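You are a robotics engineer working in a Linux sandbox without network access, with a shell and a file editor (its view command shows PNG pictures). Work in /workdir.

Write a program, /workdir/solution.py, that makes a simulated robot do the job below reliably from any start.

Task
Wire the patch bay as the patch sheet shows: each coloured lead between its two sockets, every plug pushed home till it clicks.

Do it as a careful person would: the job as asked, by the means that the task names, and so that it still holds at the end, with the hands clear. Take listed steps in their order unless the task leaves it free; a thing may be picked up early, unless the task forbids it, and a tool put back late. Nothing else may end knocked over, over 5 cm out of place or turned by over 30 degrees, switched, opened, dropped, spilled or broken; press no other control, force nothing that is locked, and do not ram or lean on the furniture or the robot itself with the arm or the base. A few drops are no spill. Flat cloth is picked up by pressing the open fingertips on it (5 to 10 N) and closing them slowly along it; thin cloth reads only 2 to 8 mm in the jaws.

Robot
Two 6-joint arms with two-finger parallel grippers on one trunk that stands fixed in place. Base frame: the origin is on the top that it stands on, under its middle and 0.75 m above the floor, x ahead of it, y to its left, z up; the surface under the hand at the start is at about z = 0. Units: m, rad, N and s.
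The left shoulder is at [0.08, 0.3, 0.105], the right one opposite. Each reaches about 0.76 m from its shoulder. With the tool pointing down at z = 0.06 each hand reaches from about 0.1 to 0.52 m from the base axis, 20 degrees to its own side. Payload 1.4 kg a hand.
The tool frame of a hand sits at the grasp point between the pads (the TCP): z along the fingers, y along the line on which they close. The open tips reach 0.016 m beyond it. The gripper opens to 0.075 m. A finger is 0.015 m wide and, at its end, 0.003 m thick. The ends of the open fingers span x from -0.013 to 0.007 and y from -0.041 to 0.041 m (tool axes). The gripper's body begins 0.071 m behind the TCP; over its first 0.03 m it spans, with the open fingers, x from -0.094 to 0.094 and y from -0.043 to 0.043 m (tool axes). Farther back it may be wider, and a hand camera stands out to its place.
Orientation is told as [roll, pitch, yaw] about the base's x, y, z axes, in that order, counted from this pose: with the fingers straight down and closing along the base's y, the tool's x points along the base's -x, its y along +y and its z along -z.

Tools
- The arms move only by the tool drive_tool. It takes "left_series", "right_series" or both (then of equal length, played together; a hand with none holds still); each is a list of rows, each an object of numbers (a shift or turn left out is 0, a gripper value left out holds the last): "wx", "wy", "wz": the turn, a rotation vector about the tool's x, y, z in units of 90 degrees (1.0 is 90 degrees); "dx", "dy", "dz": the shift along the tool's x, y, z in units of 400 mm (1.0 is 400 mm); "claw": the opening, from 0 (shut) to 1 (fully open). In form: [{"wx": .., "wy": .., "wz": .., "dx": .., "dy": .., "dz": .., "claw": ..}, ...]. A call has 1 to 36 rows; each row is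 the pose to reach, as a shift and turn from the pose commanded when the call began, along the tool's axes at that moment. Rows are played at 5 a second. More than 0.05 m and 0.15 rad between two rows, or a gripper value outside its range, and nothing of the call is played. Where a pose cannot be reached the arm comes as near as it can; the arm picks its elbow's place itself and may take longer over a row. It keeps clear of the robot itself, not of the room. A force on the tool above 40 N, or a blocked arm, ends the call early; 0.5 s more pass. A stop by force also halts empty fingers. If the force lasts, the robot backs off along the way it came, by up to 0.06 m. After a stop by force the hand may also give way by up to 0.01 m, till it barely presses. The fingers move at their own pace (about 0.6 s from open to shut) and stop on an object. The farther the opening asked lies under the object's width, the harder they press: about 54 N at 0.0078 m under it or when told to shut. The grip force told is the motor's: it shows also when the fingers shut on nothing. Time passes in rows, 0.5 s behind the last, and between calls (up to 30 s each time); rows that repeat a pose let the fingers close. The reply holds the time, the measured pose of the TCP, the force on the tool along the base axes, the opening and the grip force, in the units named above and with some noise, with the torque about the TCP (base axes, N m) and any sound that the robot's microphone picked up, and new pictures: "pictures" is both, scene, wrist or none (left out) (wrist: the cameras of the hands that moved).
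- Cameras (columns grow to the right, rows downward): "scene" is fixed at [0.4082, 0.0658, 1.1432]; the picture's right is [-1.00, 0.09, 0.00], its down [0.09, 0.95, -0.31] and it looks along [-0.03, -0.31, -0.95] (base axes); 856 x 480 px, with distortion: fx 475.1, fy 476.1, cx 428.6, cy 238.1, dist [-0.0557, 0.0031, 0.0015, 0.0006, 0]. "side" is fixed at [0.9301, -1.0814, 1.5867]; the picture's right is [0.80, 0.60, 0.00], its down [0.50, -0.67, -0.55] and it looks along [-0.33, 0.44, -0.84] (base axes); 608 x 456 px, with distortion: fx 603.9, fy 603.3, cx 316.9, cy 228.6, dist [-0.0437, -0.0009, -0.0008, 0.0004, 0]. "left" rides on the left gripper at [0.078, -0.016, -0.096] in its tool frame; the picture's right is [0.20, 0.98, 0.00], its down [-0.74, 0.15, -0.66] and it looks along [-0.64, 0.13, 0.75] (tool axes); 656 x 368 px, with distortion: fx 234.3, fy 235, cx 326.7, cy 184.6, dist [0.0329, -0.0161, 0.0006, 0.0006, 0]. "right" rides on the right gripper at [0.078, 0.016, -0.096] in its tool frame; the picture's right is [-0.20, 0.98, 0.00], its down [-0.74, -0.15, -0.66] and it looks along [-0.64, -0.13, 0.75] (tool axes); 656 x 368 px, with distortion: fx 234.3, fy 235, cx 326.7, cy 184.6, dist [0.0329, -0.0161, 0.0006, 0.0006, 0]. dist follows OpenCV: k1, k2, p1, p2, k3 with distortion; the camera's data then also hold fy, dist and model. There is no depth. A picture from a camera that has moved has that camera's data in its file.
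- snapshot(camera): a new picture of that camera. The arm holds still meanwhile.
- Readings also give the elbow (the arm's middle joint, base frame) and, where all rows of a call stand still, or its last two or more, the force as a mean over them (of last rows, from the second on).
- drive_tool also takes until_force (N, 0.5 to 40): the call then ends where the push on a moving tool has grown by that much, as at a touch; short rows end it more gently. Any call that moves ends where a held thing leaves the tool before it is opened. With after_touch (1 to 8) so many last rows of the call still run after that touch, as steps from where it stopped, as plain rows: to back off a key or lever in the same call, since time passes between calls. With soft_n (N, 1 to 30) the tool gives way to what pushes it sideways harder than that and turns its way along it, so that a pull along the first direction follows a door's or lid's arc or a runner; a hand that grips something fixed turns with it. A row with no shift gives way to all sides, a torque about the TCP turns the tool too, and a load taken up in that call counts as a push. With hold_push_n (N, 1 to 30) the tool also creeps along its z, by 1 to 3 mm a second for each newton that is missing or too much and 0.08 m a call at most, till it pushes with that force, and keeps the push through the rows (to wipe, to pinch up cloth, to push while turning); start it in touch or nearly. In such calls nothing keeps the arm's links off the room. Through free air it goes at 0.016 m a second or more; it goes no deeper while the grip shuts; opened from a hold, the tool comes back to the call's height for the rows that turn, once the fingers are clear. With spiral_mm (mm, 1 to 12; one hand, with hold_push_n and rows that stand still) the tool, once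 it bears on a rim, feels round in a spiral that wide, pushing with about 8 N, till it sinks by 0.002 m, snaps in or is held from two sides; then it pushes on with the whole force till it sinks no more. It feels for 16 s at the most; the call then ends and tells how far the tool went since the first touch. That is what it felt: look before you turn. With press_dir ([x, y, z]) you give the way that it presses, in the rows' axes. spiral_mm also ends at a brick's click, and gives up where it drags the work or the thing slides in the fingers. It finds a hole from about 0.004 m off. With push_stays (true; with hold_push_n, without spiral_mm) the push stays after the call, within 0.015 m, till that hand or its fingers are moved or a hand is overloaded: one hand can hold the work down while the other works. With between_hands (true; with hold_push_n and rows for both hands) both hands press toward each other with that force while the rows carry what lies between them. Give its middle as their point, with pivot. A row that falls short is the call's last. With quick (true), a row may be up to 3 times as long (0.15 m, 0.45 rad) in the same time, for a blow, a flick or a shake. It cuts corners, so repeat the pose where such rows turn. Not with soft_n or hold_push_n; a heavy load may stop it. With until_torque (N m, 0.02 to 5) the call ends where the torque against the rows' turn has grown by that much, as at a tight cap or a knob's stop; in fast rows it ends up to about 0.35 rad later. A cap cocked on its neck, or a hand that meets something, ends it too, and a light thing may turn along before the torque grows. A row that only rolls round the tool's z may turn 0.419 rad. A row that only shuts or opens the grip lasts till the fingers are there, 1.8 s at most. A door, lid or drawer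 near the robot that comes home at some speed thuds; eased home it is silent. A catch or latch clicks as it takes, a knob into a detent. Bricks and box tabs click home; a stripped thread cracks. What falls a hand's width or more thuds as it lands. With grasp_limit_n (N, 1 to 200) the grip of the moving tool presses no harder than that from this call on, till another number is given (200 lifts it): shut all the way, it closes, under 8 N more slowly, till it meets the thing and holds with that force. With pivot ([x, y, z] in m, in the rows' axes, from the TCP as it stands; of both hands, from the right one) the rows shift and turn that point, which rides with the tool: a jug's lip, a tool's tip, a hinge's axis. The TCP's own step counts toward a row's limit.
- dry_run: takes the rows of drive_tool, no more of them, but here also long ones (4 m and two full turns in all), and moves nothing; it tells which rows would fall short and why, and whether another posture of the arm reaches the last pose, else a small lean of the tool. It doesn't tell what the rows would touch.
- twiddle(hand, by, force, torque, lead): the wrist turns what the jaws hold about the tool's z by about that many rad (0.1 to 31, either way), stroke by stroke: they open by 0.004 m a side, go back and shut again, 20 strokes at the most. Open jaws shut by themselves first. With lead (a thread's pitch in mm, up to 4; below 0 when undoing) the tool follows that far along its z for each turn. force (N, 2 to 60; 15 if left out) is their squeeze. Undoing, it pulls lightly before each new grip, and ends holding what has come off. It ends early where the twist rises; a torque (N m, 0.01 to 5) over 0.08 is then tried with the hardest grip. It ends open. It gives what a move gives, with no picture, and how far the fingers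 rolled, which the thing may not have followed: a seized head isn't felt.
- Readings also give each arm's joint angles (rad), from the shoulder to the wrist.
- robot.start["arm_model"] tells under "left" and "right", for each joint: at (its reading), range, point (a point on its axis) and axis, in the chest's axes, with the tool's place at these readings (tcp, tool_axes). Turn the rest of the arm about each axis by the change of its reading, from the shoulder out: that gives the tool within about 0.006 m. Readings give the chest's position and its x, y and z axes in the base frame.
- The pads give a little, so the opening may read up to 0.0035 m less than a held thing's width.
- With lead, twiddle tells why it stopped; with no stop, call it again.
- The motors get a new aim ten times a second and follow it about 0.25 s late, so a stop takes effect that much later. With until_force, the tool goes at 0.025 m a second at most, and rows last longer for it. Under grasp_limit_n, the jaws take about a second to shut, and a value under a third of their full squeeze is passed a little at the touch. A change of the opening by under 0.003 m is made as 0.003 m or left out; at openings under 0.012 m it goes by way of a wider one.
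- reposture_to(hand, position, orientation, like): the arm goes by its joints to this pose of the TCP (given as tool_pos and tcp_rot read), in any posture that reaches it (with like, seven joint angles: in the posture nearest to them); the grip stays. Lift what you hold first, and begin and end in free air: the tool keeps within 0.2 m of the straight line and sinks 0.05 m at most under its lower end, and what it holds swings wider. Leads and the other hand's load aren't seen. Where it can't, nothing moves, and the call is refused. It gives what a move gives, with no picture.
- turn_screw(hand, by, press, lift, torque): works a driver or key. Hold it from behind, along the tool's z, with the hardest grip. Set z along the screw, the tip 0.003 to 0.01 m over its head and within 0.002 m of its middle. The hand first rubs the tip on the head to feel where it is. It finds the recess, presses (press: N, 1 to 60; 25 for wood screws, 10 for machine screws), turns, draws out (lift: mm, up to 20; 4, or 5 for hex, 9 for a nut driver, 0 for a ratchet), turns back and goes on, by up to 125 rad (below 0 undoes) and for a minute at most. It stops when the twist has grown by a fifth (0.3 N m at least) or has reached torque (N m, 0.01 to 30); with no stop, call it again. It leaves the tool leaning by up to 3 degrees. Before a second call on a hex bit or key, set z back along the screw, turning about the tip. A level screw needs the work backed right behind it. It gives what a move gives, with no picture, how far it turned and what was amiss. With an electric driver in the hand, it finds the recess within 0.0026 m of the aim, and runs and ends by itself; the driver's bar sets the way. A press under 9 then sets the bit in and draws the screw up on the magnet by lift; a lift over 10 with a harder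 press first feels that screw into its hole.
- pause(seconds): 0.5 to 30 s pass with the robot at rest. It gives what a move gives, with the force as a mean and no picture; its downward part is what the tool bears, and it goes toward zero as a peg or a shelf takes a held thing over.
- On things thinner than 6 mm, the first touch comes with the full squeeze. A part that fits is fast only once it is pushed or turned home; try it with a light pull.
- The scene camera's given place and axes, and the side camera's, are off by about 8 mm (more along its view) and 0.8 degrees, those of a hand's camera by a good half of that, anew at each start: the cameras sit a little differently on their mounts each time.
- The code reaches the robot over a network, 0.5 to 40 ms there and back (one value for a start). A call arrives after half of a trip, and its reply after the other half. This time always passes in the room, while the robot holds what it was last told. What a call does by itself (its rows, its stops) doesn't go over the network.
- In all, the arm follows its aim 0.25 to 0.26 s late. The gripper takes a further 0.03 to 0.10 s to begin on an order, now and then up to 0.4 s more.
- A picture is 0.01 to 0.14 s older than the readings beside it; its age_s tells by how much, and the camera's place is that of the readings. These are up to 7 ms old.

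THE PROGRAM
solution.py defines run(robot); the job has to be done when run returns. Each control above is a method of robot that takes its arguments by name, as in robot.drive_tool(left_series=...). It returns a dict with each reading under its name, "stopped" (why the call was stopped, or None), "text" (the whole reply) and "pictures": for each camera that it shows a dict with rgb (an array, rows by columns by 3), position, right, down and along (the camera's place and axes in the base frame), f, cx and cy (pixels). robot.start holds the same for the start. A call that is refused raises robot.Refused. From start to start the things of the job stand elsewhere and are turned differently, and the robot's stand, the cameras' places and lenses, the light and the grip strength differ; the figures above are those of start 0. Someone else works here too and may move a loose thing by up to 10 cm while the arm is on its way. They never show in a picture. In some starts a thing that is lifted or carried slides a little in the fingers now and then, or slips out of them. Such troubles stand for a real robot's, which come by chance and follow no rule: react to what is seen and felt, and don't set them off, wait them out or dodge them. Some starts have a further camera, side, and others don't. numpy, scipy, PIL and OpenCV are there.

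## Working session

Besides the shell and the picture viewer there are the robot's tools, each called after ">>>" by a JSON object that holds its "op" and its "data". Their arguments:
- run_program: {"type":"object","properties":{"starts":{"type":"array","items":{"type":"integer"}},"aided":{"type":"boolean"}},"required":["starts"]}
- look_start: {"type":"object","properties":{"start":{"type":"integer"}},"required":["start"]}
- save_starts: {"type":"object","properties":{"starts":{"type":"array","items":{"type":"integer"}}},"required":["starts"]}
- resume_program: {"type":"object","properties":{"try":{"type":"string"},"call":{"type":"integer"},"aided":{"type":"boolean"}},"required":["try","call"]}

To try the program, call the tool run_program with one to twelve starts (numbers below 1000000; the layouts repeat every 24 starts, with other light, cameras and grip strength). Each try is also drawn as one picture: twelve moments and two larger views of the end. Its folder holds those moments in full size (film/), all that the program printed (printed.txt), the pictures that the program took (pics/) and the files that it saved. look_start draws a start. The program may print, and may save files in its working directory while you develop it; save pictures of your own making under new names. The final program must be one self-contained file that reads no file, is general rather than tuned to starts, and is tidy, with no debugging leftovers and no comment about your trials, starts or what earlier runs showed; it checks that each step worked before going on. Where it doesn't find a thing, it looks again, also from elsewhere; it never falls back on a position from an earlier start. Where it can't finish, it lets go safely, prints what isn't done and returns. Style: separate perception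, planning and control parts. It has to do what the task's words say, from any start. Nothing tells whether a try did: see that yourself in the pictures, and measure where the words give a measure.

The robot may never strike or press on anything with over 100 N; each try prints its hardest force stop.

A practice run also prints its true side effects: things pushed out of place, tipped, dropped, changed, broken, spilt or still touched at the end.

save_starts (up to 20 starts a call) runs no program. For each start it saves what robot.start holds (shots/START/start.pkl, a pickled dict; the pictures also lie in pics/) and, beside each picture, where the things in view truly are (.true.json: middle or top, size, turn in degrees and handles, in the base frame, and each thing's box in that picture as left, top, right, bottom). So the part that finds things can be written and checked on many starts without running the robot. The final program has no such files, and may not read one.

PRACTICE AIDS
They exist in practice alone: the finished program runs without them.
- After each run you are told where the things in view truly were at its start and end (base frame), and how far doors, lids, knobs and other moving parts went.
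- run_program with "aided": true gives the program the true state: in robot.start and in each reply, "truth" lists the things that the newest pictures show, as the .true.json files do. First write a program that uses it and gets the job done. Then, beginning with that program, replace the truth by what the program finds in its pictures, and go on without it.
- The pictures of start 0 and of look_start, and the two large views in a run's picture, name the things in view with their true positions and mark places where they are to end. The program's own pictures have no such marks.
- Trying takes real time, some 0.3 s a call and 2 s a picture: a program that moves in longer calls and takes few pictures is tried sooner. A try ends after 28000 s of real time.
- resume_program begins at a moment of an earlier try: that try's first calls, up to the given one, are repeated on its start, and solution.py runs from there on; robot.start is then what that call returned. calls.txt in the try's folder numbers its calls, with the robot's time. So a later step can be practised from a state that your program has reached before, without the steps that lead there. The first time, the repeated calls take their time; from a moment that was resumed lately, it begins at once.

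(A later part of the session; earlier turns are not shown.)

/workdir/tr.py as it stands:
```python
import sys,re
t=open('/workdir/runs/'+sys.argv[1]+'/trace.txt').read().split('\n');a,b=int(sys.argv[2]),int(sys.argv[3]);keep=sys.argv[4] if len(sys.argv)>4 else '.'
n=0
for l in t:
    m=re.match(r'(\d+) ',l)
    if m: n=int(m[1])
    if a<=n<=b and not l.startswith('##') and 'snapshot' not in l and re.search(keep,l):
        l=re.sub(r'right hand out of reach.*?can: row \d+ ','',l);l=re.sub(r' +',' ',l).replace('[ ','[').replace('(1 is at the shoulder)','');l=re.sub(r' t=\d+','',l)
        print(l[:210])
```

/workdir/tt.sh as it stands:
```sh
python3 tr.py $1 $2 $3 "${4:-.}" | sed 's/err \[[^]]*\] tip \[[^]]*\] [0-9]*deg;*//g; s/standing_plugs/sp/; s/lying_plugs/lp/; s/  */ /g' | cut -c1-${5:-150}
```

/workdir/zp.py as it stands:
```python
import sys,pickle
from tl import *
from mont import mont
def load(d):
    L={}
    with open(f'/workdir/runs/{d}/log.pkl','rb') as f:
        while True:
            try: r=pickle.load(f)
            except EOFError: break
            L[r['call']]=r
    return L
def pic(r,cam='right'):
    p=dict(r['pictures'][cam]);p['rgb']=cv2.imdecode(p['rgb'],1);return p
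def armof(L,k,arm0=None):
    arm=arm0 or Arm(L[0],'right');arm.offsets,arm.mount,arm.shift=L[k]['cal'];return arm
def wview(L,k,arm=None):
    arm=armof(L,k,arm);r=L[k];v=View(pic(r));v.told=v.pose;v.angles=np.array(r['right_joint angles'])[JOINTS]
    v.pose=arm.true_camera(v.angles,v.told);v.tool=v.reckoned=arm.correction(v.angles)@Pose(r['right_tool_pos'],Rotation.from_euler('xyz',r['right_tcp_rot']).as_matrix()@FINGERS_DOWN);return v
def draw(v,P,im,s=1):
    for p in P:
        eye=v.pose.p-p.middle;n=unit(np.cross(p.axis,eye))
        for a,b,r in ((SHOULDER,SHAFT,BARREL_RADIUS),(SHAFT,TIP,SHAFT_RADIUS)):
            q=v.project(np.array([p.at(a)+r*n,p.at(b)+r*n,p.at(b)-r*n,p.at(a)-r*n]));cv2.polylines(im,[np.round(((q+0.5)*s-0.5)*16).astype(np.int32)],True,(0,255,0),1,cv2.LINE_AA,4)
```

View /workdir/runs/053_start4807/film.png

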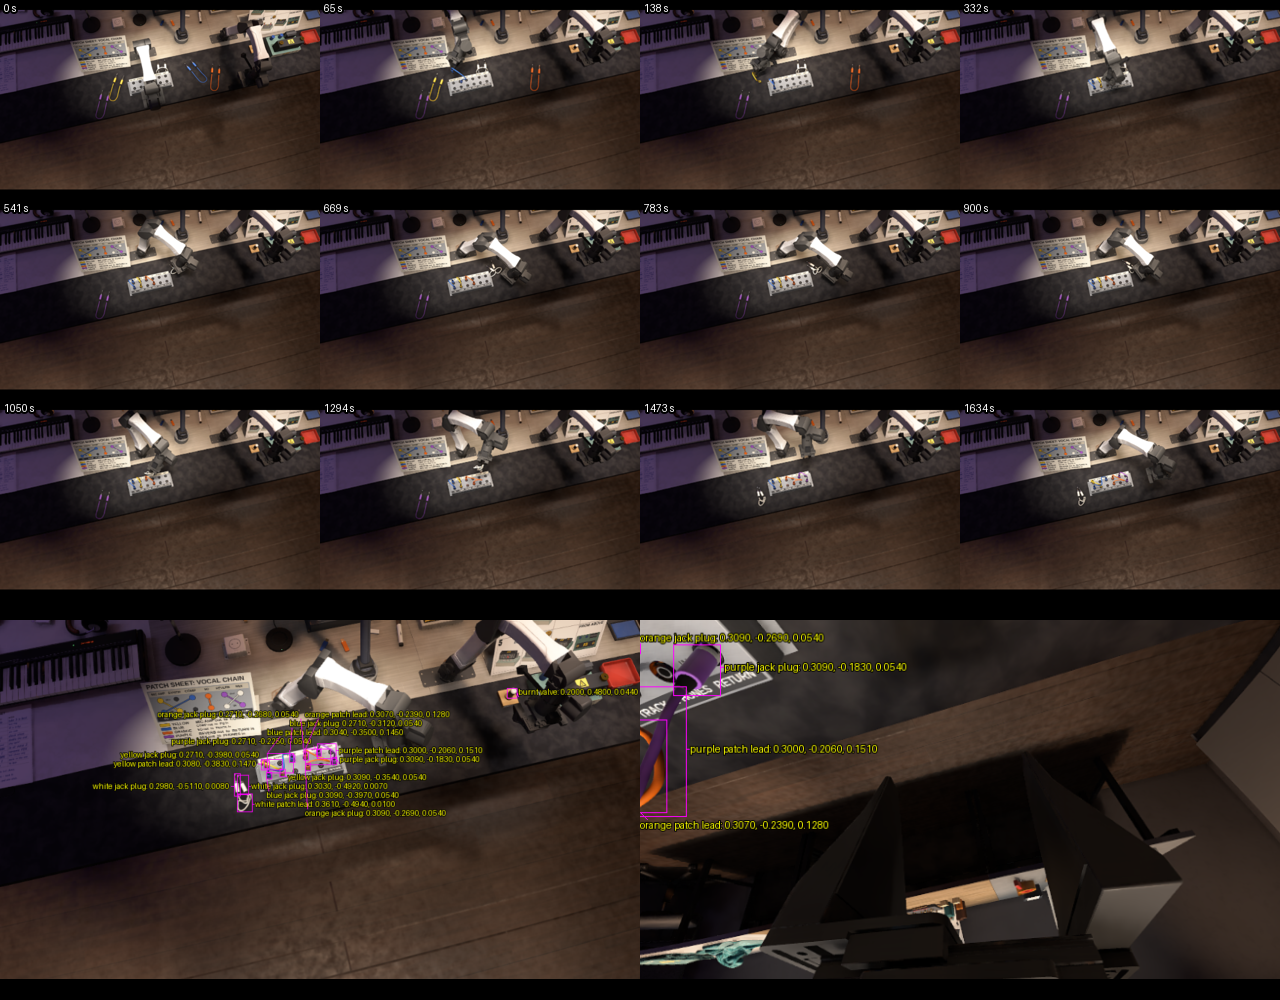

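```bash
cd /workdir && sh tt.sh 053_start4807 136 146 . 200; echo; sh tt.sh 053_start4807 203 281 . 190
```

```text
136 take.find_lead p=[229 -87 98] 15/0/-0 e=[-0 -0 0] w=75.0 
137 take.find_lead p=[229 -87 98] 15/0/0 e=[0 -1 -0] w=75.0 
 lp orange T:[280 146 7]/90 [297 191 7]/90
138 take.find_lead p=[230 59 98] -30/0/1 e=[3 -0 0] w=75.0 
139 take.find_lead p=[230 59 98] -30/-0/1 e=[3 -0 0] w=75.0 
 lp orange [272 146 7]/90 1.06 [288 192 7]/90 1.00 T:[280 146 7]/90 [297 191 7]/90
 < find_lead ((P([271.6 145.9 7.2] [-0.94 0.34 0. ] 1.06), P([287.8 192.1 7.2] [-0.95 0.3 0. ] 1.00)), )
 grasp G([286 141 7] -0.015 0.0 -20/15)
140 take.pinch p=[289 147 70] -22/15/7 e=[0 1 3] w=28.3 
141 take.pinch p=[286 141 31] -20/15/2 e=[1 1 2] w=28.3 
 lp orange [275 145 7]/90 1.09 [259 151 7]/90 0.60 T:[280 146 7]/90 [297 191 7]/90
 grasp G([289 140 7] -0.015 0.0 -19/15)
142 take.pinch p=[288 141 9] -19/15/0 e=[0 0 0] w=28.3 stopped in row 5 (right hand): the force on the tool passed its limit at 40 N (the readings are from after the stop); the commanded pose is now t
143 take.pinch p=[288 140 8] -19/15/0 e=[-0 -1 -1] w=12.6 
 < pinch P([9.4 0.0 7.4] [0.97 0. -0.26] 0.00)
144 stand_up.drag p=[293 91 9] -50/15/0 e=[-0 1 1] w=12.5 
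 < drag True
145 stand_up.swivel p=[293 91 9] -50/15/0 e=[0 2 0] w=17.4 
146 stand_up.swivel p=[294 92 12] -50/-34/1 e=[0 2 2] w=17.4 
 lp orange [282 103 7]/90 0.89 [307 77 7]/90 0.47 T:[286 104 7]/90 [326 152 7]/90

203 p=[262 -221 227] -21/33/1 e=[3 -0 -3] w=24.3 
CHECKPOINT 3 call 203
 lp white [172 -216 7]/90 0.83 [193 -171 7]/90 0.71 T:[166 -208 7]/90 [174 -163 7]/90
 lp white [171 -214 7]/90 0.88 [175 -165 7]/90 0.85 T:[166 -208 7]/90 [174 -163 7]/90
205 take.find_lead p=[207 -183 105] 15/0/0 e=[-0 3 -0] w=74.9 
206 take.find_lead p=[207 -184 105] 15/0/0 e=[0 3 -0] w=74.9 
 lp white [173 -165 7]/90 1.05 [165 -211 7]/90 0.89 T:[166 -208 7]/90 [174 -163 7]/90
 < find_lead ((P([172.5 -164.5 7.2] [-1. 0.05 0. ] 1.05), P([165.1 -211.4 7.2] [-0.99 0.13 0. ] 0.89)), )
 grasp G([180 -213 7] -0.015 0.0 -7/0)
207 take.pinch p=[182 -211 66] -8/0/1 e=[2 2 -1] w=29.0 
208 take.pinch p=[183 -214 31] -8/0/1 e=[2 -1 1] w=29.0 
 lp white [168 -221 7]/90 0.95 [180 -222 7]/90 0.66 T:[166 -219 9]/95 [174 -163 13]/102
 grasp G([183 -221 7] -0.015 0.0 3/0)
209 take.pinch p=[181 -219 7] 3/-0/0 e=[1 0 5] w=28.8 
210 take.pinch p=[182 -217 6] 3/-0/1 e=[1 2 4] w=12.8 
 < pinch P([10.1 -0.0 8.9] [1. -0. 0.] 0.00)
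211 stand_up.drag p=[162 -159 7] 39/0/0 e=[2 -0 1] w=12.8 
 < drag True
212 stand_up.swivel p=[163 -161 8] 39/0/-1 e=[3 -2 2] w=17.8 
213 stand_up.swivel p=[160 -160 21] 39/-34/-0 e=[-3 -2 11] w=17.8 
 lp white [162 -159 7]/90 0.96 T:[163 -157 7]/90 [184 -120 7]/90
214 stand_up.swivel p=[166 -153 23] 39/-37/0 e=[-9 -5 18] w=17.8 
215 stand_up.swivel p=[173 -149 23] 39/-38/0 e=[-10 -5 18] w=17.9 
216 stand_up.swivel p=[176 -149 21] 39/-37/-0 e=[-7 -6 16] w=0.0 
217 leave.let_go p=[174 -152 24] 39/-38/-1 e=[-9 -8 20] w=28.0 (row 1: joint 4 at its end ; short by 0.0 m and 0.07 rad)
218 leave.let_go p=[188 -138 67] 39/-24/0 e=[5 4 -2] w=28.0 
 lp white [207 -144 7]/90 0.67 [226 -151 7]/90 0.59 T:[165 -114 7]/90 [196 -98 7]/90
 lp white [171 -214 7]/90 0.88 [175 -165 7]/90 0.85 T:[165 -114 7]/90 [196 -98 7]/90
220 take.find_lead p=[199 -142 99] 14/-2/-2 e=[5 3 2] w=75.0 
221 take.find_lead p=[199 -142 100] 15/-2/-2 e=[5 3 2] w=75.0 
 lp white [193 -99 7]/90 1.10 [163 -116 7]/90 1.08 T:[165 -114 7]/90 [196 -98 7]/90
 < find_lead ((P([193.3 -99.1 7.2] [-1. -0.06 0. ] 1.10), P([163.1 -115.8 7.2] [-1. 0.01 0. ] 1.08)), )
 grasp G([208 -91 7] -0.015 0.007 4/-34)
222 take.pinch p=[210 -88 66] 2/-26/-2 e=[2 3 -0] w=28.0 
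223 take.pinch p=[208 -89 27] 2/-35/-3 e=[0 2 -1] w=28.0 
 lp white [165 -119 7]/90 1.12 [190 -105 7]/90 0.67 T:[167 -116 7]/90 [197 -100 7]/90
 grasp G([203 -95 7] -0.015 0.007 11/-34)
224 take.pinch p=[202 -95 20] 9/-37/-2 e=[-0 3 16] w=28.0 
225 take.pinch p=[203 -96 14] 9/-37/-2 e=[1 2 9] w=0.0 
 < pinch None
226 leave.let_go p=[200 -96 12] 9/-38/-2 e=[-2 2 7] w=28.0 
227 leave.let_go p=[206 -93 64] 10/-25/-2 e=[4 5 -5] w=28.0 
 lp white [165 -151 7]/90 0.98 [189 -132 7]/90 0.83 T:[167 -146 7]/90 [193 -129 7]/90
229 take.find_lead p=[226 -86 93] 15/-3/-1 e=[6 5 -4] w=75.0 
230 take.find_lead p=[226 -86 93] 15/-3/-1 e=[6 5 -4] w=75.0 
 lp white [190 -132 7]/90 0.96 [166 -151 7]/90 0.86 T:[167 -146 7]/90 [193 -129 7]/90
 < find_lead ((P([190.5 -132.0 7.2] [-0.99 0.15 0. ] 0.96), P([166.0 -150.6 7.2] [-0.99 0.1 0. ] 0.86)), )
 grasp G([180 -159 7] -0.015 -0.007 -6/0)
231 take.pinch p=[268 -94 254] 12/29/-2 e=[10 10 -5] w=28.3 (row 7: joint 4 at its end ; short by 0.012 m and 0.035 rad)
232 take.pinch p=[184 -156 29] -6/-2/-2 e=[4 3 1] w=28.3 
 lp white [166 -149 7]/90 1.06 [192 -130 7]/90 0.83 T:[167 -147 7]/90 [193 -129 7]/90
 grasp G([180 -157 7] -0.015 -0.007 -6/0)
233 take.pinch p=[181 -157 8] -6/-2/-2 e=[4 4 6] w=28.2 
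234 take.pinch p=[182 -153 7] -6/-1/-1 e=[5 7 6] w=12.8 
 < pinch P([12.5 0.0 9.4] [1. 0. 0.02] 0.00)
235 stand_up.drag p=[181 -139 8] 30/-5/-1 e=[1 -0 3] w=12.8 
 < drag True
236 stand_up.swivel p=[182 -139 8] 30/-5/-1 e=[1 0 2] w=17.8 
237 stand_up.swivel p=[180 -141 17] 29/-37/-2 e=[1 -0 8] w=17.8 
 lp white [160 -148 7]/90 1.05 [167 -146 7]/90 0.58 T:[161 -146 8]/93 [202 -105 7]/90
238 stand_up.swivel p=[173 -145 16] 29/-38/-1 e=[1 -2 11] w=17.8 
239 stand_up.swivel p=[172 -145 15] 29/-38/-1 e=[0 -2 11] w=12.2 
 < swivel P([5.8 0.0 20.1] [0.79 0. 0.62] 0.00)
240 take.stand_up p=[174 -145 20] 29/-40/-2 e=[2 0 1] w=12.2 (row 1: joint 4 at its end ; short by 0.004 m and 0.017 rad)
 held th=53 [4.5 0.0 24.5] 1.02 tip [127.9 -171.7 18.2] lean 93.8 n 0 fix [0.0 0.0 0.0] T:[162 -151 13]/96 [198 -104 7]/90
 < stand_up P([4.5 0.0 24.5] [0.8 -0. 0.6] 1.02)
241 take.hoist p=[144 -141 382] 56/60/0 e=[10 13 -5] w=12.2 
 hanging 1 T:[145 -129 367]/4 [139 -104 345]/27 [14 25 55]
 < hoist 1
 < take (P([4.5 0.0 24.5] [0.8 -0. 0.6] 1.02), 1)
242 set_in.land p=[281 -243 271] -20/52/-4 e=[12 10 -1] w=12.2 
243 set_in.land p=[267 -241 122] -41/41/-5 e=[4 4 -5] w=12.2 
 sp white [294 -251 76]/37 1.25 T:[267 -240 106]/15 [294 -249 76]/37
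 < find_standing P([293.7 -250.6 76.0] [-0.6 0.09 -0.8 ] 1.25)
244 set_in.land p=[314 -225 265] -20/52/-5 e=[10 9 -7] w=12.2 
245 set_in.land p=[302 -221 121] -41/41/-4 e=[4 4 -6] w=12.2 
 sp white [328 -230 72]/34 1.28 [324 -224 79]/20 1.10 T:[303 -220 105]/15 [329 -229 72]/36
 < find_standing P([328.5 -230.0 71.8] [-0.56 0.06 -0.83] 1.28)
246 set_in.land p=[273 -259 105] -40/52/-4 e=[6 7 -4] w=12.2 
 held th=56 [6.1 0.4 25.0] 1.06 tip [273.7 -263.7 51.7] lean 4.3 n 2 fix [0.8 -1.2 0.7] T:[276 -261 90]/5 [317 -243 73]/33
 sp white [313 -241 73]/41 1.24 [309 -240 77]/26 0.97 T:[276 -261 90]/5 [317 -243 73]/33
 < find_standing P([312.8 -241.1 73.1] [-0.34 0.57 -0.75] 1.24)
247 set_in.land p=[319 -226 264] -20/52/-6 e=[10 11 -8] w=12.2 
248 set_in.land p=[307 -225 121] -41/41/-4 e=[4 5 -6] w=12.2 
 sp white [332 -234 79]/24 1.12 T:[307 -223 105]/16 [333 -235 76]/38
 < find_standing P([332.5 -233.7 78.8] [-0.25 -0.32 -0.91] 1.12)
249 set_in.land p=[305 -210 265] -20/52/-5 e=[10 9 -6] w=12.2 
250 set_in.land p=[294 -208 120] -41/41/-4 e=[5 4 -7] w=12.2 
 sp white [317 -218 74]/39 1.24 T:[294 -206 104]/16 [318 -217 75]/40
 < find_standing P([317.3 -218.3 74.5] [-0.63 0.03 -0.78] 1.24)
251 set_in.land p=[315 -219 264] -20/52/-5 e=[8 8 -8] w=12.2 
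252 set_in.land p=[304 -215 120] -41/41/-4 e=[4 4 -7] w=12.2 
 sp white [329 -228 72]/35 1.22 [325 -224 79]/27 1.14 T:[304 -213 104]/17 [330 -227 72]/37
 sp white [329 -228 71]/37 1.22 [325 -224 79]/27 1.14 T:[304 -213 104]/17 [330 -227 72]/37
 < find_standing P([329.1 -228.4 71.5] [-0.6 0.03 -0.8 ] 1.22)
253 set_in.land p=[274 -260 106] -40/55/-4 e=[7 7 -5] w=12.2 
 held th=57 [6.6 0.5 24.5] 1.07 tip [275.5 -264.1 52.2] lean 3.6 n 3 fix [0.3 -0.2 0.7] T:[277 -261 91]/4 [316 -243 73]/34
 sp white [315 -244 73]/37 1.26 [312 -243 76]/28 0.95 T:[277 -261 91]/4 [316 -243 73]/34
 < find_standing P([315.5 -243.7 72.6] [-0.25 0.54 -0.8 ] 1.26)
 < land (P([6.6 0.5 24.5] [0.84 -0.02 0.55] 1.07), P([315.5 -243.7 72.6] [-0.25 0.54 -0.8 ] 1.26))
254 bring.set_in p=[279 -256 384] -1/54/-4 e=[14 13 -4] w=12.2 
255 set_in.land p=[279 -242 272] -20/55/-4 e=[10 11 -2] w=12.2 
256 set_in.land p=[267 -241 125] -41/44/-5 e=[4 5 -4] w=12.2 
 sp white [291 -255 75]/40 1.24 T:[268 -240 109]/14 [290 -252 76]/39
 < find_standing P([291.1 -254.5 75.3] [-0.64 0.03 -0.77] 1.24)
257 set_in.land p=[317 -218 265] -19/55/-6 e=[9 10 -7] w=12.2 
258 set_in.land p=[307 -215 122] -41/44/-5 e=[4 5 -6] w=12.3 
 sp white [328 -231 72]/37 1.14 [325 -227 78]/24 0.99 T:[307 -213 106]/18 [329 -231 72]/37
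 sp white [328 -231 72]/35 1.17 [325 -227 78]/24 0.99 T:[307 -213 106]/18 [329 -231 72]/37
 < find_standing None
259 set_in.land p=[271 -262 107] -40/56/-5 e=[4 5 -3] w=12.3 
 held th=61 [6.9 0.6 24.4] 1.07 tip [271.8 -264.8 53.9] lean 4.9 n 3 fix [0.5 -0.4 0.7] T:[274 -263 92]/6 [314 -247 71]/40
 sp white [306 -245 76]/35 0.93 T:[274 -263 92]/6 [314 -247 71]/40
 sp white [310 -245 72]/45 1.19 [345 -273 72]/48 0.95 T:[274 -263 92]/6 [314 -247 71]/40
 < find_standing P([309.8 -245.1 71.6] [-0.28 0.65 -0.7 ] 1.19)
260 set_in.land p=[322 -223 266] -19/55/-5 e=[9 8 -7] w=12.3 
261 set_in.land p=[312 -220 121] -41/45/-5 e=[5 4 -7] w=12.3 
 sp white [335 -239 73]/39 1.07 T:[313 -218 105]/18 [334 -236 74]/42
 sp white [335 -239 73]/44 1.10 [348 -251 69]/53 1.03 T:[313 -218 105]/18 [334 -236 74]/42
 < find_standing P([348.1 -250.9 69.4] [-0.75 0.28 -0.6 ] 1.03)
262 set_in.land p=[316 -212 264] -20/55/-5 e=[12 9 -9] w=12.3 
263 set_in.land p=[302 -209 120] -40/45/-5 e=[4 5 -8] w=12.3 
 sp white [325 -226 77]/28 1.04 [326 -233 74]/40 0.98 T:[303 -207 105]/18 [324 -226 74]/43
 sp white [337 -239 70]/51 1.10 [324 -227 74]/44 1.06 T:[303 -207 105]/18 [324 -226 74]/43
 < find_standing P([336.5 -239.3 70.2] [-0.75 0.2 -0.63] 1.10)
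264 set_in.land p=[313 -210 266] -19/55/-6 e=[10 10 -8] w=12.3 
265 set_in.land p=[302 -208 122] -41/45/-4 e=[5 5 -7] w=12.3 
 sp white [326 -229 78]/32 1.00 T:[302 -205 106]/18 [324 -225 74]/42
 sp white [347 -248 68]/57 1.02 [324 -226 74]/43 1.02 T:[302 -205 106]/18 [324 -225 74]/42
 < find_standing P([347.4 -248.4 67.6] [-0.77 0.33 -0.55] 1.02)
266 set_in.land p=[306 -206 265] -19/55/-5 e=[11 9 -8] w=12.3 
267 set_in.land p=[294 -204 121] -41/44/-5 e=[4 4 -7] w=12.3 
 sp white [316 -222 73]/41 1.09 [304 -210 77]/33 0.96 T:[294 -202 106]/18 [316 -220 74]/42
 sp white [315 -221 73]/46 1.12 T:[294 -202 106]/18 [316 -220 74]/42
 < find_standing None
268 set_in.land p=[273 -259 106] -39/60/-5 e=[6 7 -5] w=12.3 
 held th=63 [7.1 0.3 24.3] 1.04 tip [274.6 -263.4 53.3] lean 4.2 n 2 fix [1.1 0.2 1.2] T:[276 -260 92]/4 [301 -251 76]/37
 sp white [302 -254 75]/38 1.19 T:[276 -260 92]/4 [301 -251 76]/37
 < find_standing P([302.3 -254.3 75.3] [-0.51 0.36 -0.78] 1.19)
269 set_in.land p=[314 -209 266] -20/55/-5 e=[10 12 -7] w=12.3 
270 set_in.land p=[304 -209 121] -41/45/-4 e=[5 5 -7] w=12.3 
 sp white [327 -226 78]/27 1.08 T:[304 -207 105]/19 [326 -226 75]/42
 sp white [326 -228 74]/43 1.10 [348 -249 68]/55 0.99 T:[304 -207 105]/19 [326 -226 75]/42
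 < find_standing P([326.2 -227.7 73.7] [-0.66 0.13 -0.74] 1.10)
271 set_in.land p=[319 -214 266] -20/55/-5 e=[11 10 -7] w=12.3 
272 set_in.land p=[307 -211 122] -41/45/-4 e=[6 6 -6] w=12.3 
 sp white [326 -230 79]/28 0.93 T:[306 -208 107]/25 [329 -233 72]/39
 sp white [329 -233 71]/41 0.99 [341 -248 69]/55 0.96 T:[306 -208 107]/25 [329 -233 72]/39
 < find_standing P([328.8 -233.4 71.3] [-0.6 0.24 -0.76] 0.99)
273 set_in.land p=[273 -259 106] -39/62/-5 e=[6 7 -5] w=12.3 
 held th=63 [8.0 -0.2 23.5] 1.02 tip [274.5 -264.6 52.6] lean 3.9 n 2 fix [1.3 -0.7 1.3] T:[275 -260 91]/8 [318 -238 74]/27
 sp white [314 -236 73]/35 1.13 [336 -251 76]/36 0.93 T:[275 -260 91]/8 [318 -238 74]/27
 < find_standing P([313.6 -236.4 73.3] [-0.37 0.44 -0.82] 1.13)
 < land (P([8.0 -0.2 23.5] [0.89 -0.03 0.45] 1.02), P([313.6 -236.4 73.3] [-0.37 0.44 -0.82] 1.13))
274 bring.set_in p=[280 -254 381] -4/61/-5 e=[15 14 -7] w=12.3 
 < set_in (P([8.0 -0.2 23.5] [0.89 -0.03 0.45] 1.02), False)
275 bring.lay_down p=[131 -105 222] 31/61/-1 e=[8 8 -4] w=12.3 
276 bring.lay_down p=[197 -113 29] 20/-7/-1 e=[2 1 -5] w=12.3 
277 leave.let_go p=[197 -112 29] 20/-7/-1 e=[2 2 -5] w=28.3 
278 leave.let_go p=[199 -110 64] 20/-7/-1 e=[4 4 -6] w=28.3 
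279 let_go p=[200 -111 64] 20/-7/-1 e=[5 3 -6] w=31.4 
280 let_go.let_go p=[200 -110 65] 20/-7/-1 e=[5 4 -4] w=28.3 
281 p=[200 -110 65] 20/-7/-1 e=[5 4 -4] w=28.3 
CHECKPOINT 4 call 281
```

```bash
cd /workdir && cat pv.py | head -30; python3 pv.py 053_start4807:206,208,213,221,223,230,237,241,243,246,253,276
```

```text
# pv.py run:call,call,... [run:call,...]  -> v/a.png, wrist pictures turned upright and brightened
from zp import *
ims=[];lab=[];crop='full' not in sys.argv
for a in sys.argv[1:]:
    if ':' not in a: continue
    d,ks=a.split(':');L=load(d)
    for k in map(int,ks.split(',')):
        while "right" not in L.get(k,{}).get("pictures",{}): k-=1
        r=L[k];cam='right' if 'right' in r['pictures'] else list(r['pictures'])[0]
        im=pic(r,cam)['rgb'][...,::-1]
        if cam=='right':
            im=im[::-1,::-1]
            if crop: im=im[40:,150:550]
        ims.append((255*(im/255.)**0.6).astype(np.uint8));lab.append(f'{d[9:]}:{k}')
cv2.imwrite('v/a.png',mont(ims,min(len(ims),4 if crop else 2),1,lab))
```

View /workdir/v/a.png

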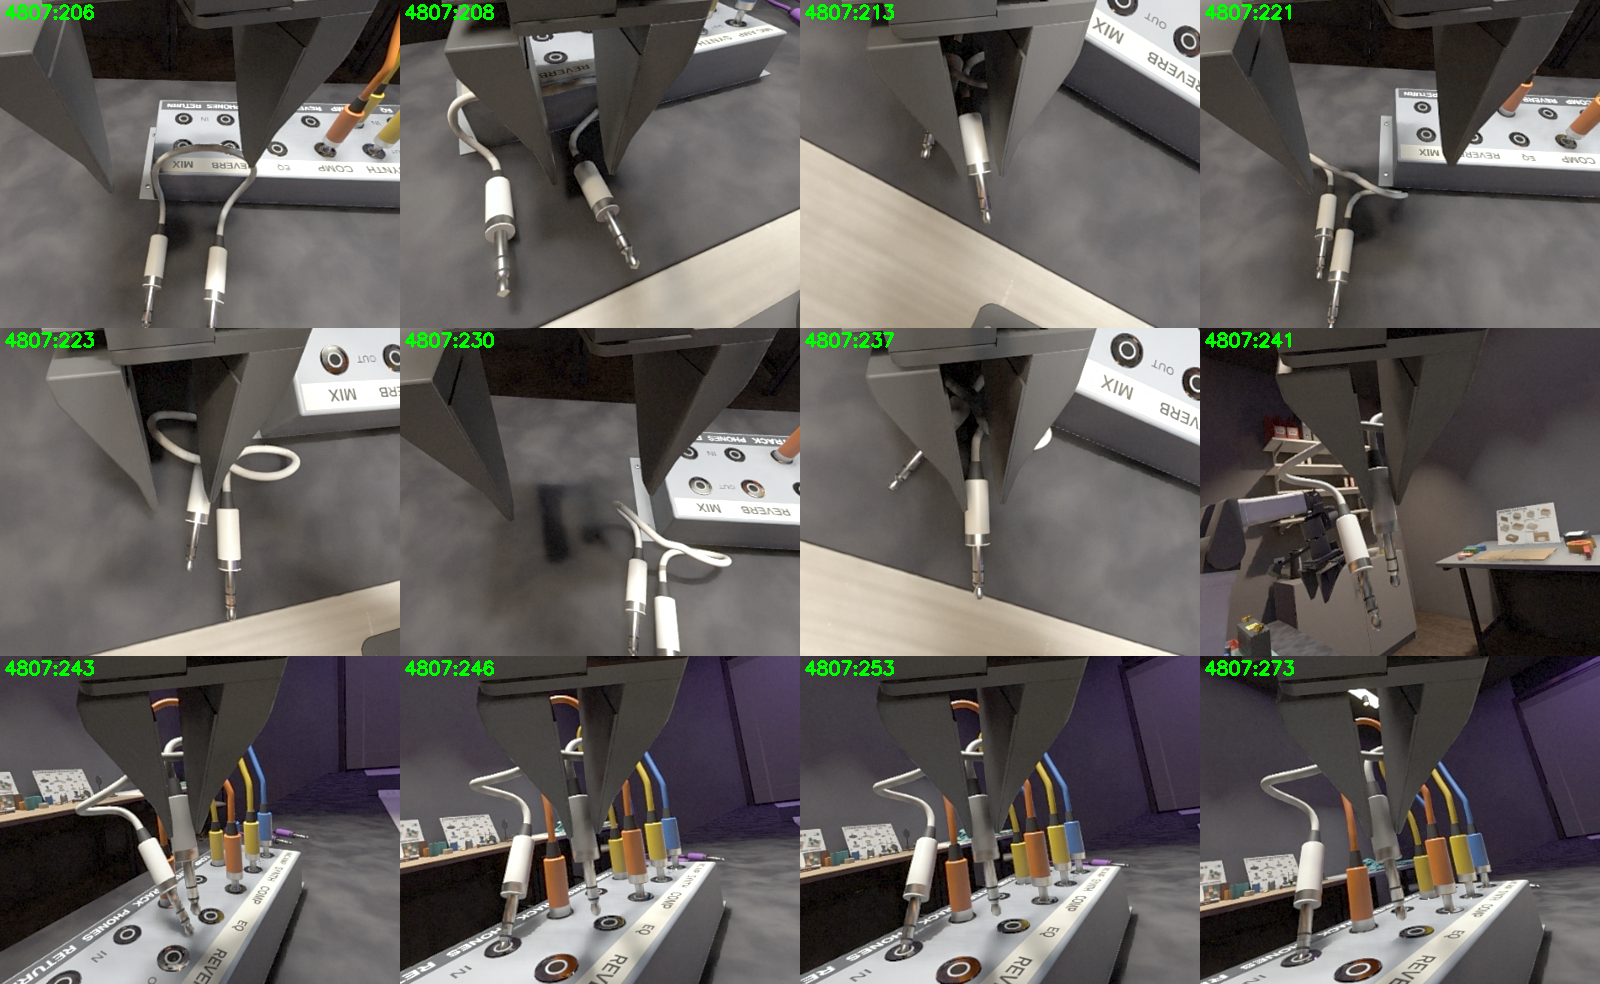

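```bash
cd /workdir && for d in $(ls -d runs/04[4-9]_start* runs/05*_start* ); do s=${d##*start}; if [ $((s%24)) = 7 ]; then echo "== $d"; grep -h -E "hanging|Setback" $d/trace.txt | cut -c1-120 | sed -n 4,14p; fi; done; grep -n "^TIP\|^BOOT\|^SHOULDER\|^SHAFT\|^BARREL\|^PLUG" src/*.py
```

```text
== runs/052_start3007
     hanging 1  T:[175 -152 367]/7 [157 -118 408]/68 [1 8 19]
## 295 Setback: the white lead would not stand on the bay
     hanging -1  T:[191 -49 368]/7 [195 -21 392]/37 [7 13 26]
## 409 Setback: the white plug slipped from the fingers
## 521 Setback: the white lead could not be picked up
     hanging -1  T:[241 66 341]/12 [232 64 370]/19 [29 4 41]
## 694 Setback: the white lead would not stand on the bay
     hanging -1  T:[329 -553 374]/5 [324 -564 332]/7 [43 -16 35]
     hanging 1  T:[299 -690 373]/2 [330 -655 280]/13 [87 38 69]
== runs/053_start4807
     hanging 1  T:[145 -129 367]/4 [139 -104 345]/27 [14 25 55]
## 278 Setback: the white lead would not stand on the bay
## 360 Setback: the white lead could not be picked up
## 436 Setback: the white lead could not be picked up
## 518 Setback: the white lead could not be picked up
     hanging -1  T:[174 -105 360]/3 [181 -116 348]/20 [21 -4 34]
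## 740 Setback: the white lead would not stand on the bay
     hanging 1  T:[300 -672 372]/4 [327 -636 283]/13 [82 41 67]
## 864 Setback: the blue plug would not come out
src/30_plugs.py:6:BOOT_END, BOOT, SHOULDER, BARREL, COLLAR, SHAFT, TIP = -0.0385, -0.0345, -0.0277, -0.0125, 0.0026, 0.0086, 0.0385
src/30_plugs.py:8:BARREL_RADIUS, SHAFT_RADIUS = 0.0072, 0.0032
src/30_plugs.py:9:PLUG_SPACING = 0.048
```

```bash
cd /workdir && cat src/30_plugs.py
```

```text
# =============================================================================
# Perception: plugs
# =============================================================================

# Places along a plug, counted from its middle toward its tip, and its radii.
BOOT_END, BOOT, SHOULDER, BARREL, COLLAR, SHAFT, TIP = -0.0385, -0.0345, -0.0277, -0.0125, 0.0026, 0.0086, 0.0385
RINGS = (0.0231, 0.0291)
BARREL_RADIUS, SHAFT_RADIUS = 0.0072, 0.0032
PLUG_SPACING = 0.048

# Hue as an angle in the plane (log red/green, log green/blue), its spread, and the least chroma.
HUES = {"yellow": (80, 20, 0.5), "orange": (47, 17, 0.7), "purple": (-56, 25, 0.3), "blue": (-132, 25, 0.3), "white": None}


class Plug:
    """A plug's middle and the direction of its tip, or a stack of them."""

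    def __init__(self, middle, axis, score=0.0):
        self.middle, self.axis, self.score = np.asarray(middle, float), unit(axis), score
        self.doubt = 0.0

    @staticmethod
    def through(point, place, axis):
        """The plug whose given place along it lies at the point."""
        return Plug(point - place * unit(axis), axis)

    def at(self, place):
        return self.middle + place * self.axis

    @property
    def tip(self):
        return self.at(TIP)

    @property
    def lean(self):
        return np.degrees(np.arccos(np.clip(-self.axis[..., 2], -1, 1)))

    def gaps(self, points, start=BOOT_END):
        """How far points are from the plug's axis between the given place and its tip."""
        along = np.clip((points - self.middle) @ self.axis, start, TIP)
        return norm(points - self.at(along[..., None]))

    def moved(self, pose):
        return Plug(pose.to_world(self.middle), self.axis @ pose.R.T, self.score)


def loose_in(hole):
    """A plug that sits in the hole short of home."""
    return Plug.through(hole - 0.017 * UP, TIP, -UP)


def colour_match(logs, colour):
    """From 0 to 1, how well logarithms of (red, green, blue) fit the colour's name."""
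    u, v = logs[..., 0] - logs[..., 1], logs[..., 1] - logs[..., 2]
    chroma = np.hypot(u, v)
    if not HUES.get(colour):
        lit = ramp(logs[..., 1], 3.0, 4.2) if colour == "white" else 1.0
        return lit * ramp(np.hypot(u - 0.04, v - 0.04), 0.45, 0.22)
    hue, spread, least = HUES[colour]
    off = (np.degrees(np.arctan2(v, u)) - hue + 180) % 360 - 180
    return ramp(chroma, 0.5 * least, 1.3 * least) * ramp(abs(off), 1.2 * spread, 0.6 * spread)


def channels_of(view, colour):
    """Brightness, two chroma channels and the match with the colour, as one image."""
    if colour not in view.channels:
        logs = cv2.GaussianBlur(view.logs, (0, 0), 0.8)
        image = np.dstack([cv2.GaussianBlur(view.grey, (0, 0), 0.5), logs[..., 0] - logs[..., 1],
                           logs[..., 1] - logs[..., 2], colour_match(logs, colour)])
        view.channels[colour] = image.astype(np.float32)
    return view.channels[colour]


def probe_table():
    """Groups of points on a plug as a camera sees it.

    A point is (along, aside, toward the camera) in metres, then (along, aside) in steps of about a pixel.
    """
    def front(place, radius, angle, step=0):
        return place, radius * np.sin(angle), radius * np.cos(angle), step, 0

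    def flanks(places, radius):
        return [[(place, side * radius, 0, 0, side * step) for place in places for side in (-1, 1)] for step in (-1, 1)]

    def across(place, radius, angles):
        return [[front(place, radius, angle, step) for angle in angles] for step in (-1, 1)]

    barrel = np.linspace(SHOULDER + 0.004, COLLAR - 0.003, 4)
    return {
        "skin": [[front(place, BARREL_RADIUS, angle) for place in barrel] for angle in (-0.6, 0, 0.6)],
        "barrel flanks": flanks(barrel, BARREL_RADIUS),
        "collar flanks": flanks([(COLLAR + SHAFT) / 2], BARREL_RADIUS),
        "shaft flanks": flanks([0.014, 0.020, 0.0263], SHAFT_RADIUS),
        "boot flanks": flanks([-0.033], 0.004),
        "shoulder": across(SHOULDER, BARREL_RADIUS, (-0.4, 0, 0.4)),
        "collar": across(COLLAR, BARREL_RADIUS, (-0.6, 0, 0.6)),
        "collar end": across(SHAFT, BARREL_RADIUS, (-0.9, 0.9)),
        "boot": [[front(-0.034, 0.004, angle) for angle in (-0.3, 0.3)]],
        "cable": [[front(place, 0.0025, 0) for place in (-0.043, -0.049)]],
        "rings": [[front(place + shift, SHAFT_RADIUS, angle) for place in RINGS for angle in (-0.4, 0.4)]
                  for shift in (-0.0024, 0, 0.0024)],
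        "beside": [[(place, side * 0.011, 0, 0, side) for place in barrel[1:3] for side in (-1, 1)]],
    }


PROBES = {name: np.array(points, float) for name, points in probe_table().items()}


def plug_evidence(view, colour, plugs, blur=0.0, shaft=1.0):
    """From about 0 to 1 for each of the plugs: how well the view shows it. A blur forgives that much error."""
    eye = view.pose.p - plugs.middle
    aside = unit(np.cross(plugs.axis, eye))
    axes = np.stack([plugs.axis, aside, np.cross(aside, plugs.axis)], 1)
    pixel = norm(eye) / view.focal[0]
    step = np.maximum(pixel, blur)
    table = np.concatenate([points.reshape(-1, 5) for points in PROBES.values()])
    own = table[:, :3] + step[:, None, None] * np.pad(table[:, 3:], ((0, 0), (0, 1)))
    values = view.sample(channels_of(view, colour), plugs.middle[:, None] + own @ axes)
    ends = np.cumsum([points[..., 0].size for points in PROBES.values()])[:-1]
    seen = {name: part.reshape((len(step),) + points.shape[:2] + (4,))
            for (name, points), part in zip(PROBES.items(), np.split(values, ends, axis=1))}

    def soft(x, scale=0.35):
        return x / (abs(x) + scale)

    def edge(name):
        jump = seen[name][:, 0] - seen[name][:, 1]
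        return soft(norm(jump[..., :3] * [1, 0.7, 0.7])).mean(axis=1)

    def mean(name, channel):
        return seen[name][..., channel].mean(axis=(1, 2))

    skin, rings = seen["skin"], seen["rings"][..., 0]
    tint = mean("skin", 3)
    rough = soft(norm(np.diff(skin[..., :3], axis=2)), 0.6).mean(axis=(1, 2))
    shoulder = soft(np.diff(seen["shoulder"][..., 0], axis=1)).mean(axis=(1, 2))
    boot = soft(skin[:, 1, :, 0].mean(axis=1) - mean("boot", 0))
    ring = soft(np.minimum(rings[:, 0], rings[:, 2]) - rings[:, 1], 0.2).mean(axis=1)
    score = (2.5 * edge("barrel flanks") + 0.7 * edge("collar flanks") + 0.4 * edge("boot flanks") + shoulder + 0.7 * boot
             + edge("collar") + 0.6 * edge("collar end") - 2.0 * rough + 2.0 * tint + 0.5 * mean("cable", 3)
             + shaft * (1.2 * edge("shaft flanks") + 1.5 * ring * ramp(step, 0.0016, 0.0008)))
    if HUES.get(colour):
        score -= 0.7 * mean("beside", 3) + 0.7 * seen["collar"][:, 1, :, 3].mean(axis=1)
    inside = (skin[..., 0] > 0).all(axis=(1, 2))
    return inside * score * (0.4 + 0.6 * ramp(tint, 0.0, 0.4)) / (6.0 + 1.2 * shaft)


def best_plug(judge, build, seeds, spread, rounds=7, starts=4, count=150):
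    """Climb from the best seeds to the parameters whose plug the judge likes most.

    build makes plugs of parameters; judge(plugs, blur) scores them; spread is how far apart the seeds are.
    """
    random = np.random.default_rng(0)
    scores = np.concatenate([judge(build(seeds[i:i + 2000]), 0.002) for i in range(0, len(seeds), 2000)])
    chosen = []
    for index in np.argsort(-scores)[:200]:
        if len(chosen) < starts and all(np.abs((seeds[index] - other) / spread).max() > 2 for other in chosen):
            chosen.append(seeds[index])
    found = []
    for centre in chosen:
        shape = np.diag(np.square(spread))
        for blur in np.geomspace(0.0015, 0.0002, rounds):
            tries = np.vstack([centre, random.multivariate_normal(centre, shape, count)])
            elite = tries[np.argsort(-judge(build(tries), blur))[:count // 8]]
            shape = 0.25 * shape + 0.9 * np.cov(elite.T)
            centre = elite[:count // 20].mean(axis=0)
        plugs = build(centre[None])
        found.append(Plug(plugs.middle[0], plugs.axis[0], float(judge(plugs, 0.0)[0])))
    return sorted(found, key=lambda plug: -plug.score)


def judge_in(views, colour, shaft=1.0):
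    return lambda plugs, blur: np.mean([plug_evidence(view, colour, plugs, blur, shaft) for view in views], axis=0) - plugs.doubt


def grid_of(*axes):
    return np.stack(np.meshgrid(*axes, indexing="ij"), -1).reshape(-1, len(axes))


def cable_evidence(view, colour, lines):
    """From 0 to 1: how well the view shows a cable along the best of the lines, which are rows of points."""
    across = unit(np.cross(np.gradient(lines, axis=-2), lines - view.pose.p))
    middle, left, right = (view.sample(channels_of(view, colour), lines + shift * across) for shift in (0.0, -0.0055, 0.0055))
    if HUES[colour]:
        hue, _, least = HUES[colour]
        weights, tint = np.array([0, np.cos(np.radians(hue)), np.sin(np.radians(hue)), 0]) / least, 1.0
    else:
        weights, tint = np.array([1.4, 0, 0, 0]), middle[..., 3]
    ridge = tint * ramp(middle @ weights - np.maximum(left @ weights, right @ weights), 0.05, 0.5)
    return np.where(view.sample(view.open, lines) > 0.5, ridge, 0.4).mean(axis=-1).max()


def trailing_cables(plug):
    """Lines along which the cable may leave a lying plug."""
    aside, skew, bend = grid_of([-0.002, 0.0, 0.002], np.arange(-0.24, 0.25, 0.06), np.arange(-12, 12.1, 1.5)).T[..., None]
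    run = np.arange(0.005, 0.06, 0.005)
    off = aside + skew * run + bend * run ** 2
    return plug.at(BOOT_END - run[:, None]) + off[..., None] * np.cross(plug.axis, UP) - 0.003 * UP


def hanging_side(views, colour, held, expected):
    """To which side of the upright plug in the jaws its cable hangs down: 1 left, -1 right. In doubt, as expected."""
    drop = np.arange(0.0, 0.055, 0.005)[:, None]
    aside, slant = grid_of(np.arange(0.018, 0.1, 0.0015), np.arange(-0.4, 0.41, 0.05)).T[..., None, None]
    margin = 0.14 * expected
    for view, side in product(views, (1, -1)):
        lines = held.moved(view.tool).at(COLLAR) - drop * UP + side * (aside + slant * drop) * view.tool.R[:, 1]
        margin += side * cable_evidence(view, colour, lines)
    return 1 if margin >= 0 else -1


def lying_plugs(view, colour, centre, reach, cable_weight=0.3):
    """Plugs that lie flat on the table within reach (x, y) of the centre; the best first."""
    places = grid_of(*[np.arange(at - half, at + half, 0.004) for at, half in zip(centre, reach)], [BARREL_RADIUS])
    ring = np.column_stack([np.cos(np.arange(8) * np.pi / 4), np.sin(np.arange(8) * np.pi / 4), np.zeros(8)])
    blob = view.sample(channels_of(view, colour), places[:, None] + 0.003 * ring[::2]).mean(axis=1)
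    likely = blob[:, 3] * view.sample(view.open, places)
    if not HUES[colour]:
        around = np.sort(view.sample(view.grey, places[:, None] + 0.016 * ring), axis=1)[:, 4]
        likely *= ramp(blob[:, 0], 3.5, 5.6) * ramp(blob[:, 0] - around, 0.1, 0.8)
    chosen = np.argsort(-likely)[:600]
    chosen = chosen[likely[chosen] > 0.15]
    if not len(chosen):
        return []
    seeds = np.array([[x, y, angle] for x, y, _ in places[chosen] for angle in np.radians(np.arange(0, 360, 15))])

    def build(x):
        axis = np.column_stack([np.cos(x[:, 2]), np.sin(x[:, 2]), np.zeros(len(x))])
        return Plug.through(np.column_stack([x[:, :2], np.full(len(x), BARREL_RADIUS)]), BARREL, axis)
    judge, spread = judge_in([view], colour), np.array([0.003, 0.003, 0.15])
    plugs = best_plug(judge, build, seeds, spread, starts=6)
    flips = [np.append(plug.at(BARREL)[:2], np.arctan2(-plug.axis[1], -plug.axis[0])) for plug in distinct(plugs)[:3]]
    plugs += [best_plug(judge, build, flip[None], spread)[0] for flip in flips]
    for plug in plugs:
        plug.score += cable_weight * (cable_evidence(view, colour, trailing_cables(plug)) - 0.9)
    return distinct([plug for plug in plugs if view.sample(view.open, plug.at(BARREL)) > 0.5])


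def distinct(plugs, apart=0.012):
    """The best of the plugs in each place, the best of all first."""
    kept = []
    for plug in sorted(plugs, key=lambda plug: -plug.score):
        if all(norm(plug.at(BARREL) - other.at(BARREL)) > apart for other in kept):
            kept.append(plug)
    return kept


def held_plug(views, colour, guess, spread):
    """The plug in the jaws, in the tool's frame, from views in which it sat the same way."""
    def build(x):
        pitch = np.arctan2(guess.axis[0], guess.axis[2]) + x[:, 3]
        axis = np.column_stack([np.sin(pitch), x[:, 4], np.cos(pitch)])
        facing = np.column_stack([np.cos(pitch), np.zeros(len(x)), -np.sin(pitch)])
        plugs = Plug(guess.middle * [1, 0, 1] + x[:, :1] * axis + x[:, 1:2] * facing + x[:, 2:3] * [0, 1, 0], axis)
        plugs.doubt = 0.008 * np.sum(np.square(x / doubt), axis=1)
        return plugs

    def judge(plugs, blur):
        return np.mean([plug_evidence(view, colour, plugs.moved(view.tool), blur) for view in views], axis=0) - plugs.doubt
    colour = colour if HUES[colour] else "grey"
    doubt = np.array([3 * spread, spread, 0.002, 15 * spread, 0.03])
    seeds = np.random.default_rng(0).normal(size=(1200, 5)) * doubt
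    return best_plug(judge, build, seeds, np.array([0.002, 0.002, 0.001, 0.04, 0.02]), rounds=10, starts=2)[0]


def standing_plugs(view, colour, near, reach, holes, most_lean=27):
    """Plugs whose tips rest on the bay, or loosely in one of the holes, within reach of a point; the best first."""
    def build(x):
        lean = np.maximum(norm(x[:, 3:]), 1e-6)[:, None]
        plugs = Plug.through(near * [1, 1, 0] + x[:, :3] + BAY_HEIGHT * UP, TIP, np.column_stack([x[:, 3:] * np.sin(lean) / lean, -np.cos(lean)]))
        in_hole = norm(plugs.tip[:, None, :2] - holes[:, :2]).min(axis=1, initial=1.0) < 0.005
        rise = x[:, 2] - SHAFT_RADIUS * (1 - np.cos(lean[:, 0]))
        plugs.doubt = 0.02 * np.square((rise - np.where(in_hole, np.clip(rise, -0.01, 0.0), 0.0)) / 0.002)
        return plugs
    most = np.radians(most_lean)
    count = int(np.clip(1.2e8 * (reach * most) ** 2, 2000, 300000))
    seeds = np.random.default_rng(0).uniform([-reach, -reach, -0.002, -most, -most], [reach, reach, 0.002, most, most], (count, 5))
    seeds = seeds[norm(seeds[:, 3:]) < most + 0.15]
    image, plugs = channels_of(view, colour), build(seeds)
    skin, boot = (view.sample(image, np.stack([plugs.at(place) for place in places])).mean(axis=0) for places in ((-0.021, -0.004), (BOOT,)))
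    seeds = seeds[np.argsort(-skin[:, 3] - 0.5 * ramp(skin[:, 0] - boot[:, 0], -0.3, 1.0))[:20000]]
    sunk = [np.append((hole - near)[:2], [-0.009, *lean]) for hole in holes if norm((hole - near)[:2]) < 1.4 * reach
            for lean in grid_of([-0.1, 0.0, 0.1], [-0.1, 0.0, 0.1])]
    seeds = np.vstack([seeds, *sunk])
    return distinct(best_plug(judge_in([view], colour), build, seeds, np.array([0.004, 0.004, 0.002, 0.08, 0.08]), rounds=10))


def seated_plug(views, colour, hole):
    """The plug that sits in a socket, loosely or all the way home."""
    def build(x):
        plugs = Plug.through(hole + x[:, :3] * [1, 1, 0], SHAFT + abs(x[:, 2:3]), np.column_stack([x[:, 3:], -np.ones(len(x))]))
        wobble = np.interp(abs(x[:, 2]), [0.012, 0.018], [0.03, 0.12])
        plugs.doubt = 0.02 * (np.square(norm(x[:, :2]) / 0.002) + np.square(norm(x[:, 3:]) / wobble) + np.maximum(abs(x[:, 2]) / 0.022, 1) ** 8 - 1)
        return plugs
    seeds = np.random.default_rng(0).uniform([-0.002, -0.002, 0, -0.12, -0.12], [0.002, 0.002, 0.022, 0.12, 0.12], (900, 5))
    return best_plug(judge_in(views, colour, 0.0), build, seeds, np.array([0.001, 0.001, 0.003, 0.04, 0.04]), starts=2)[0]
```

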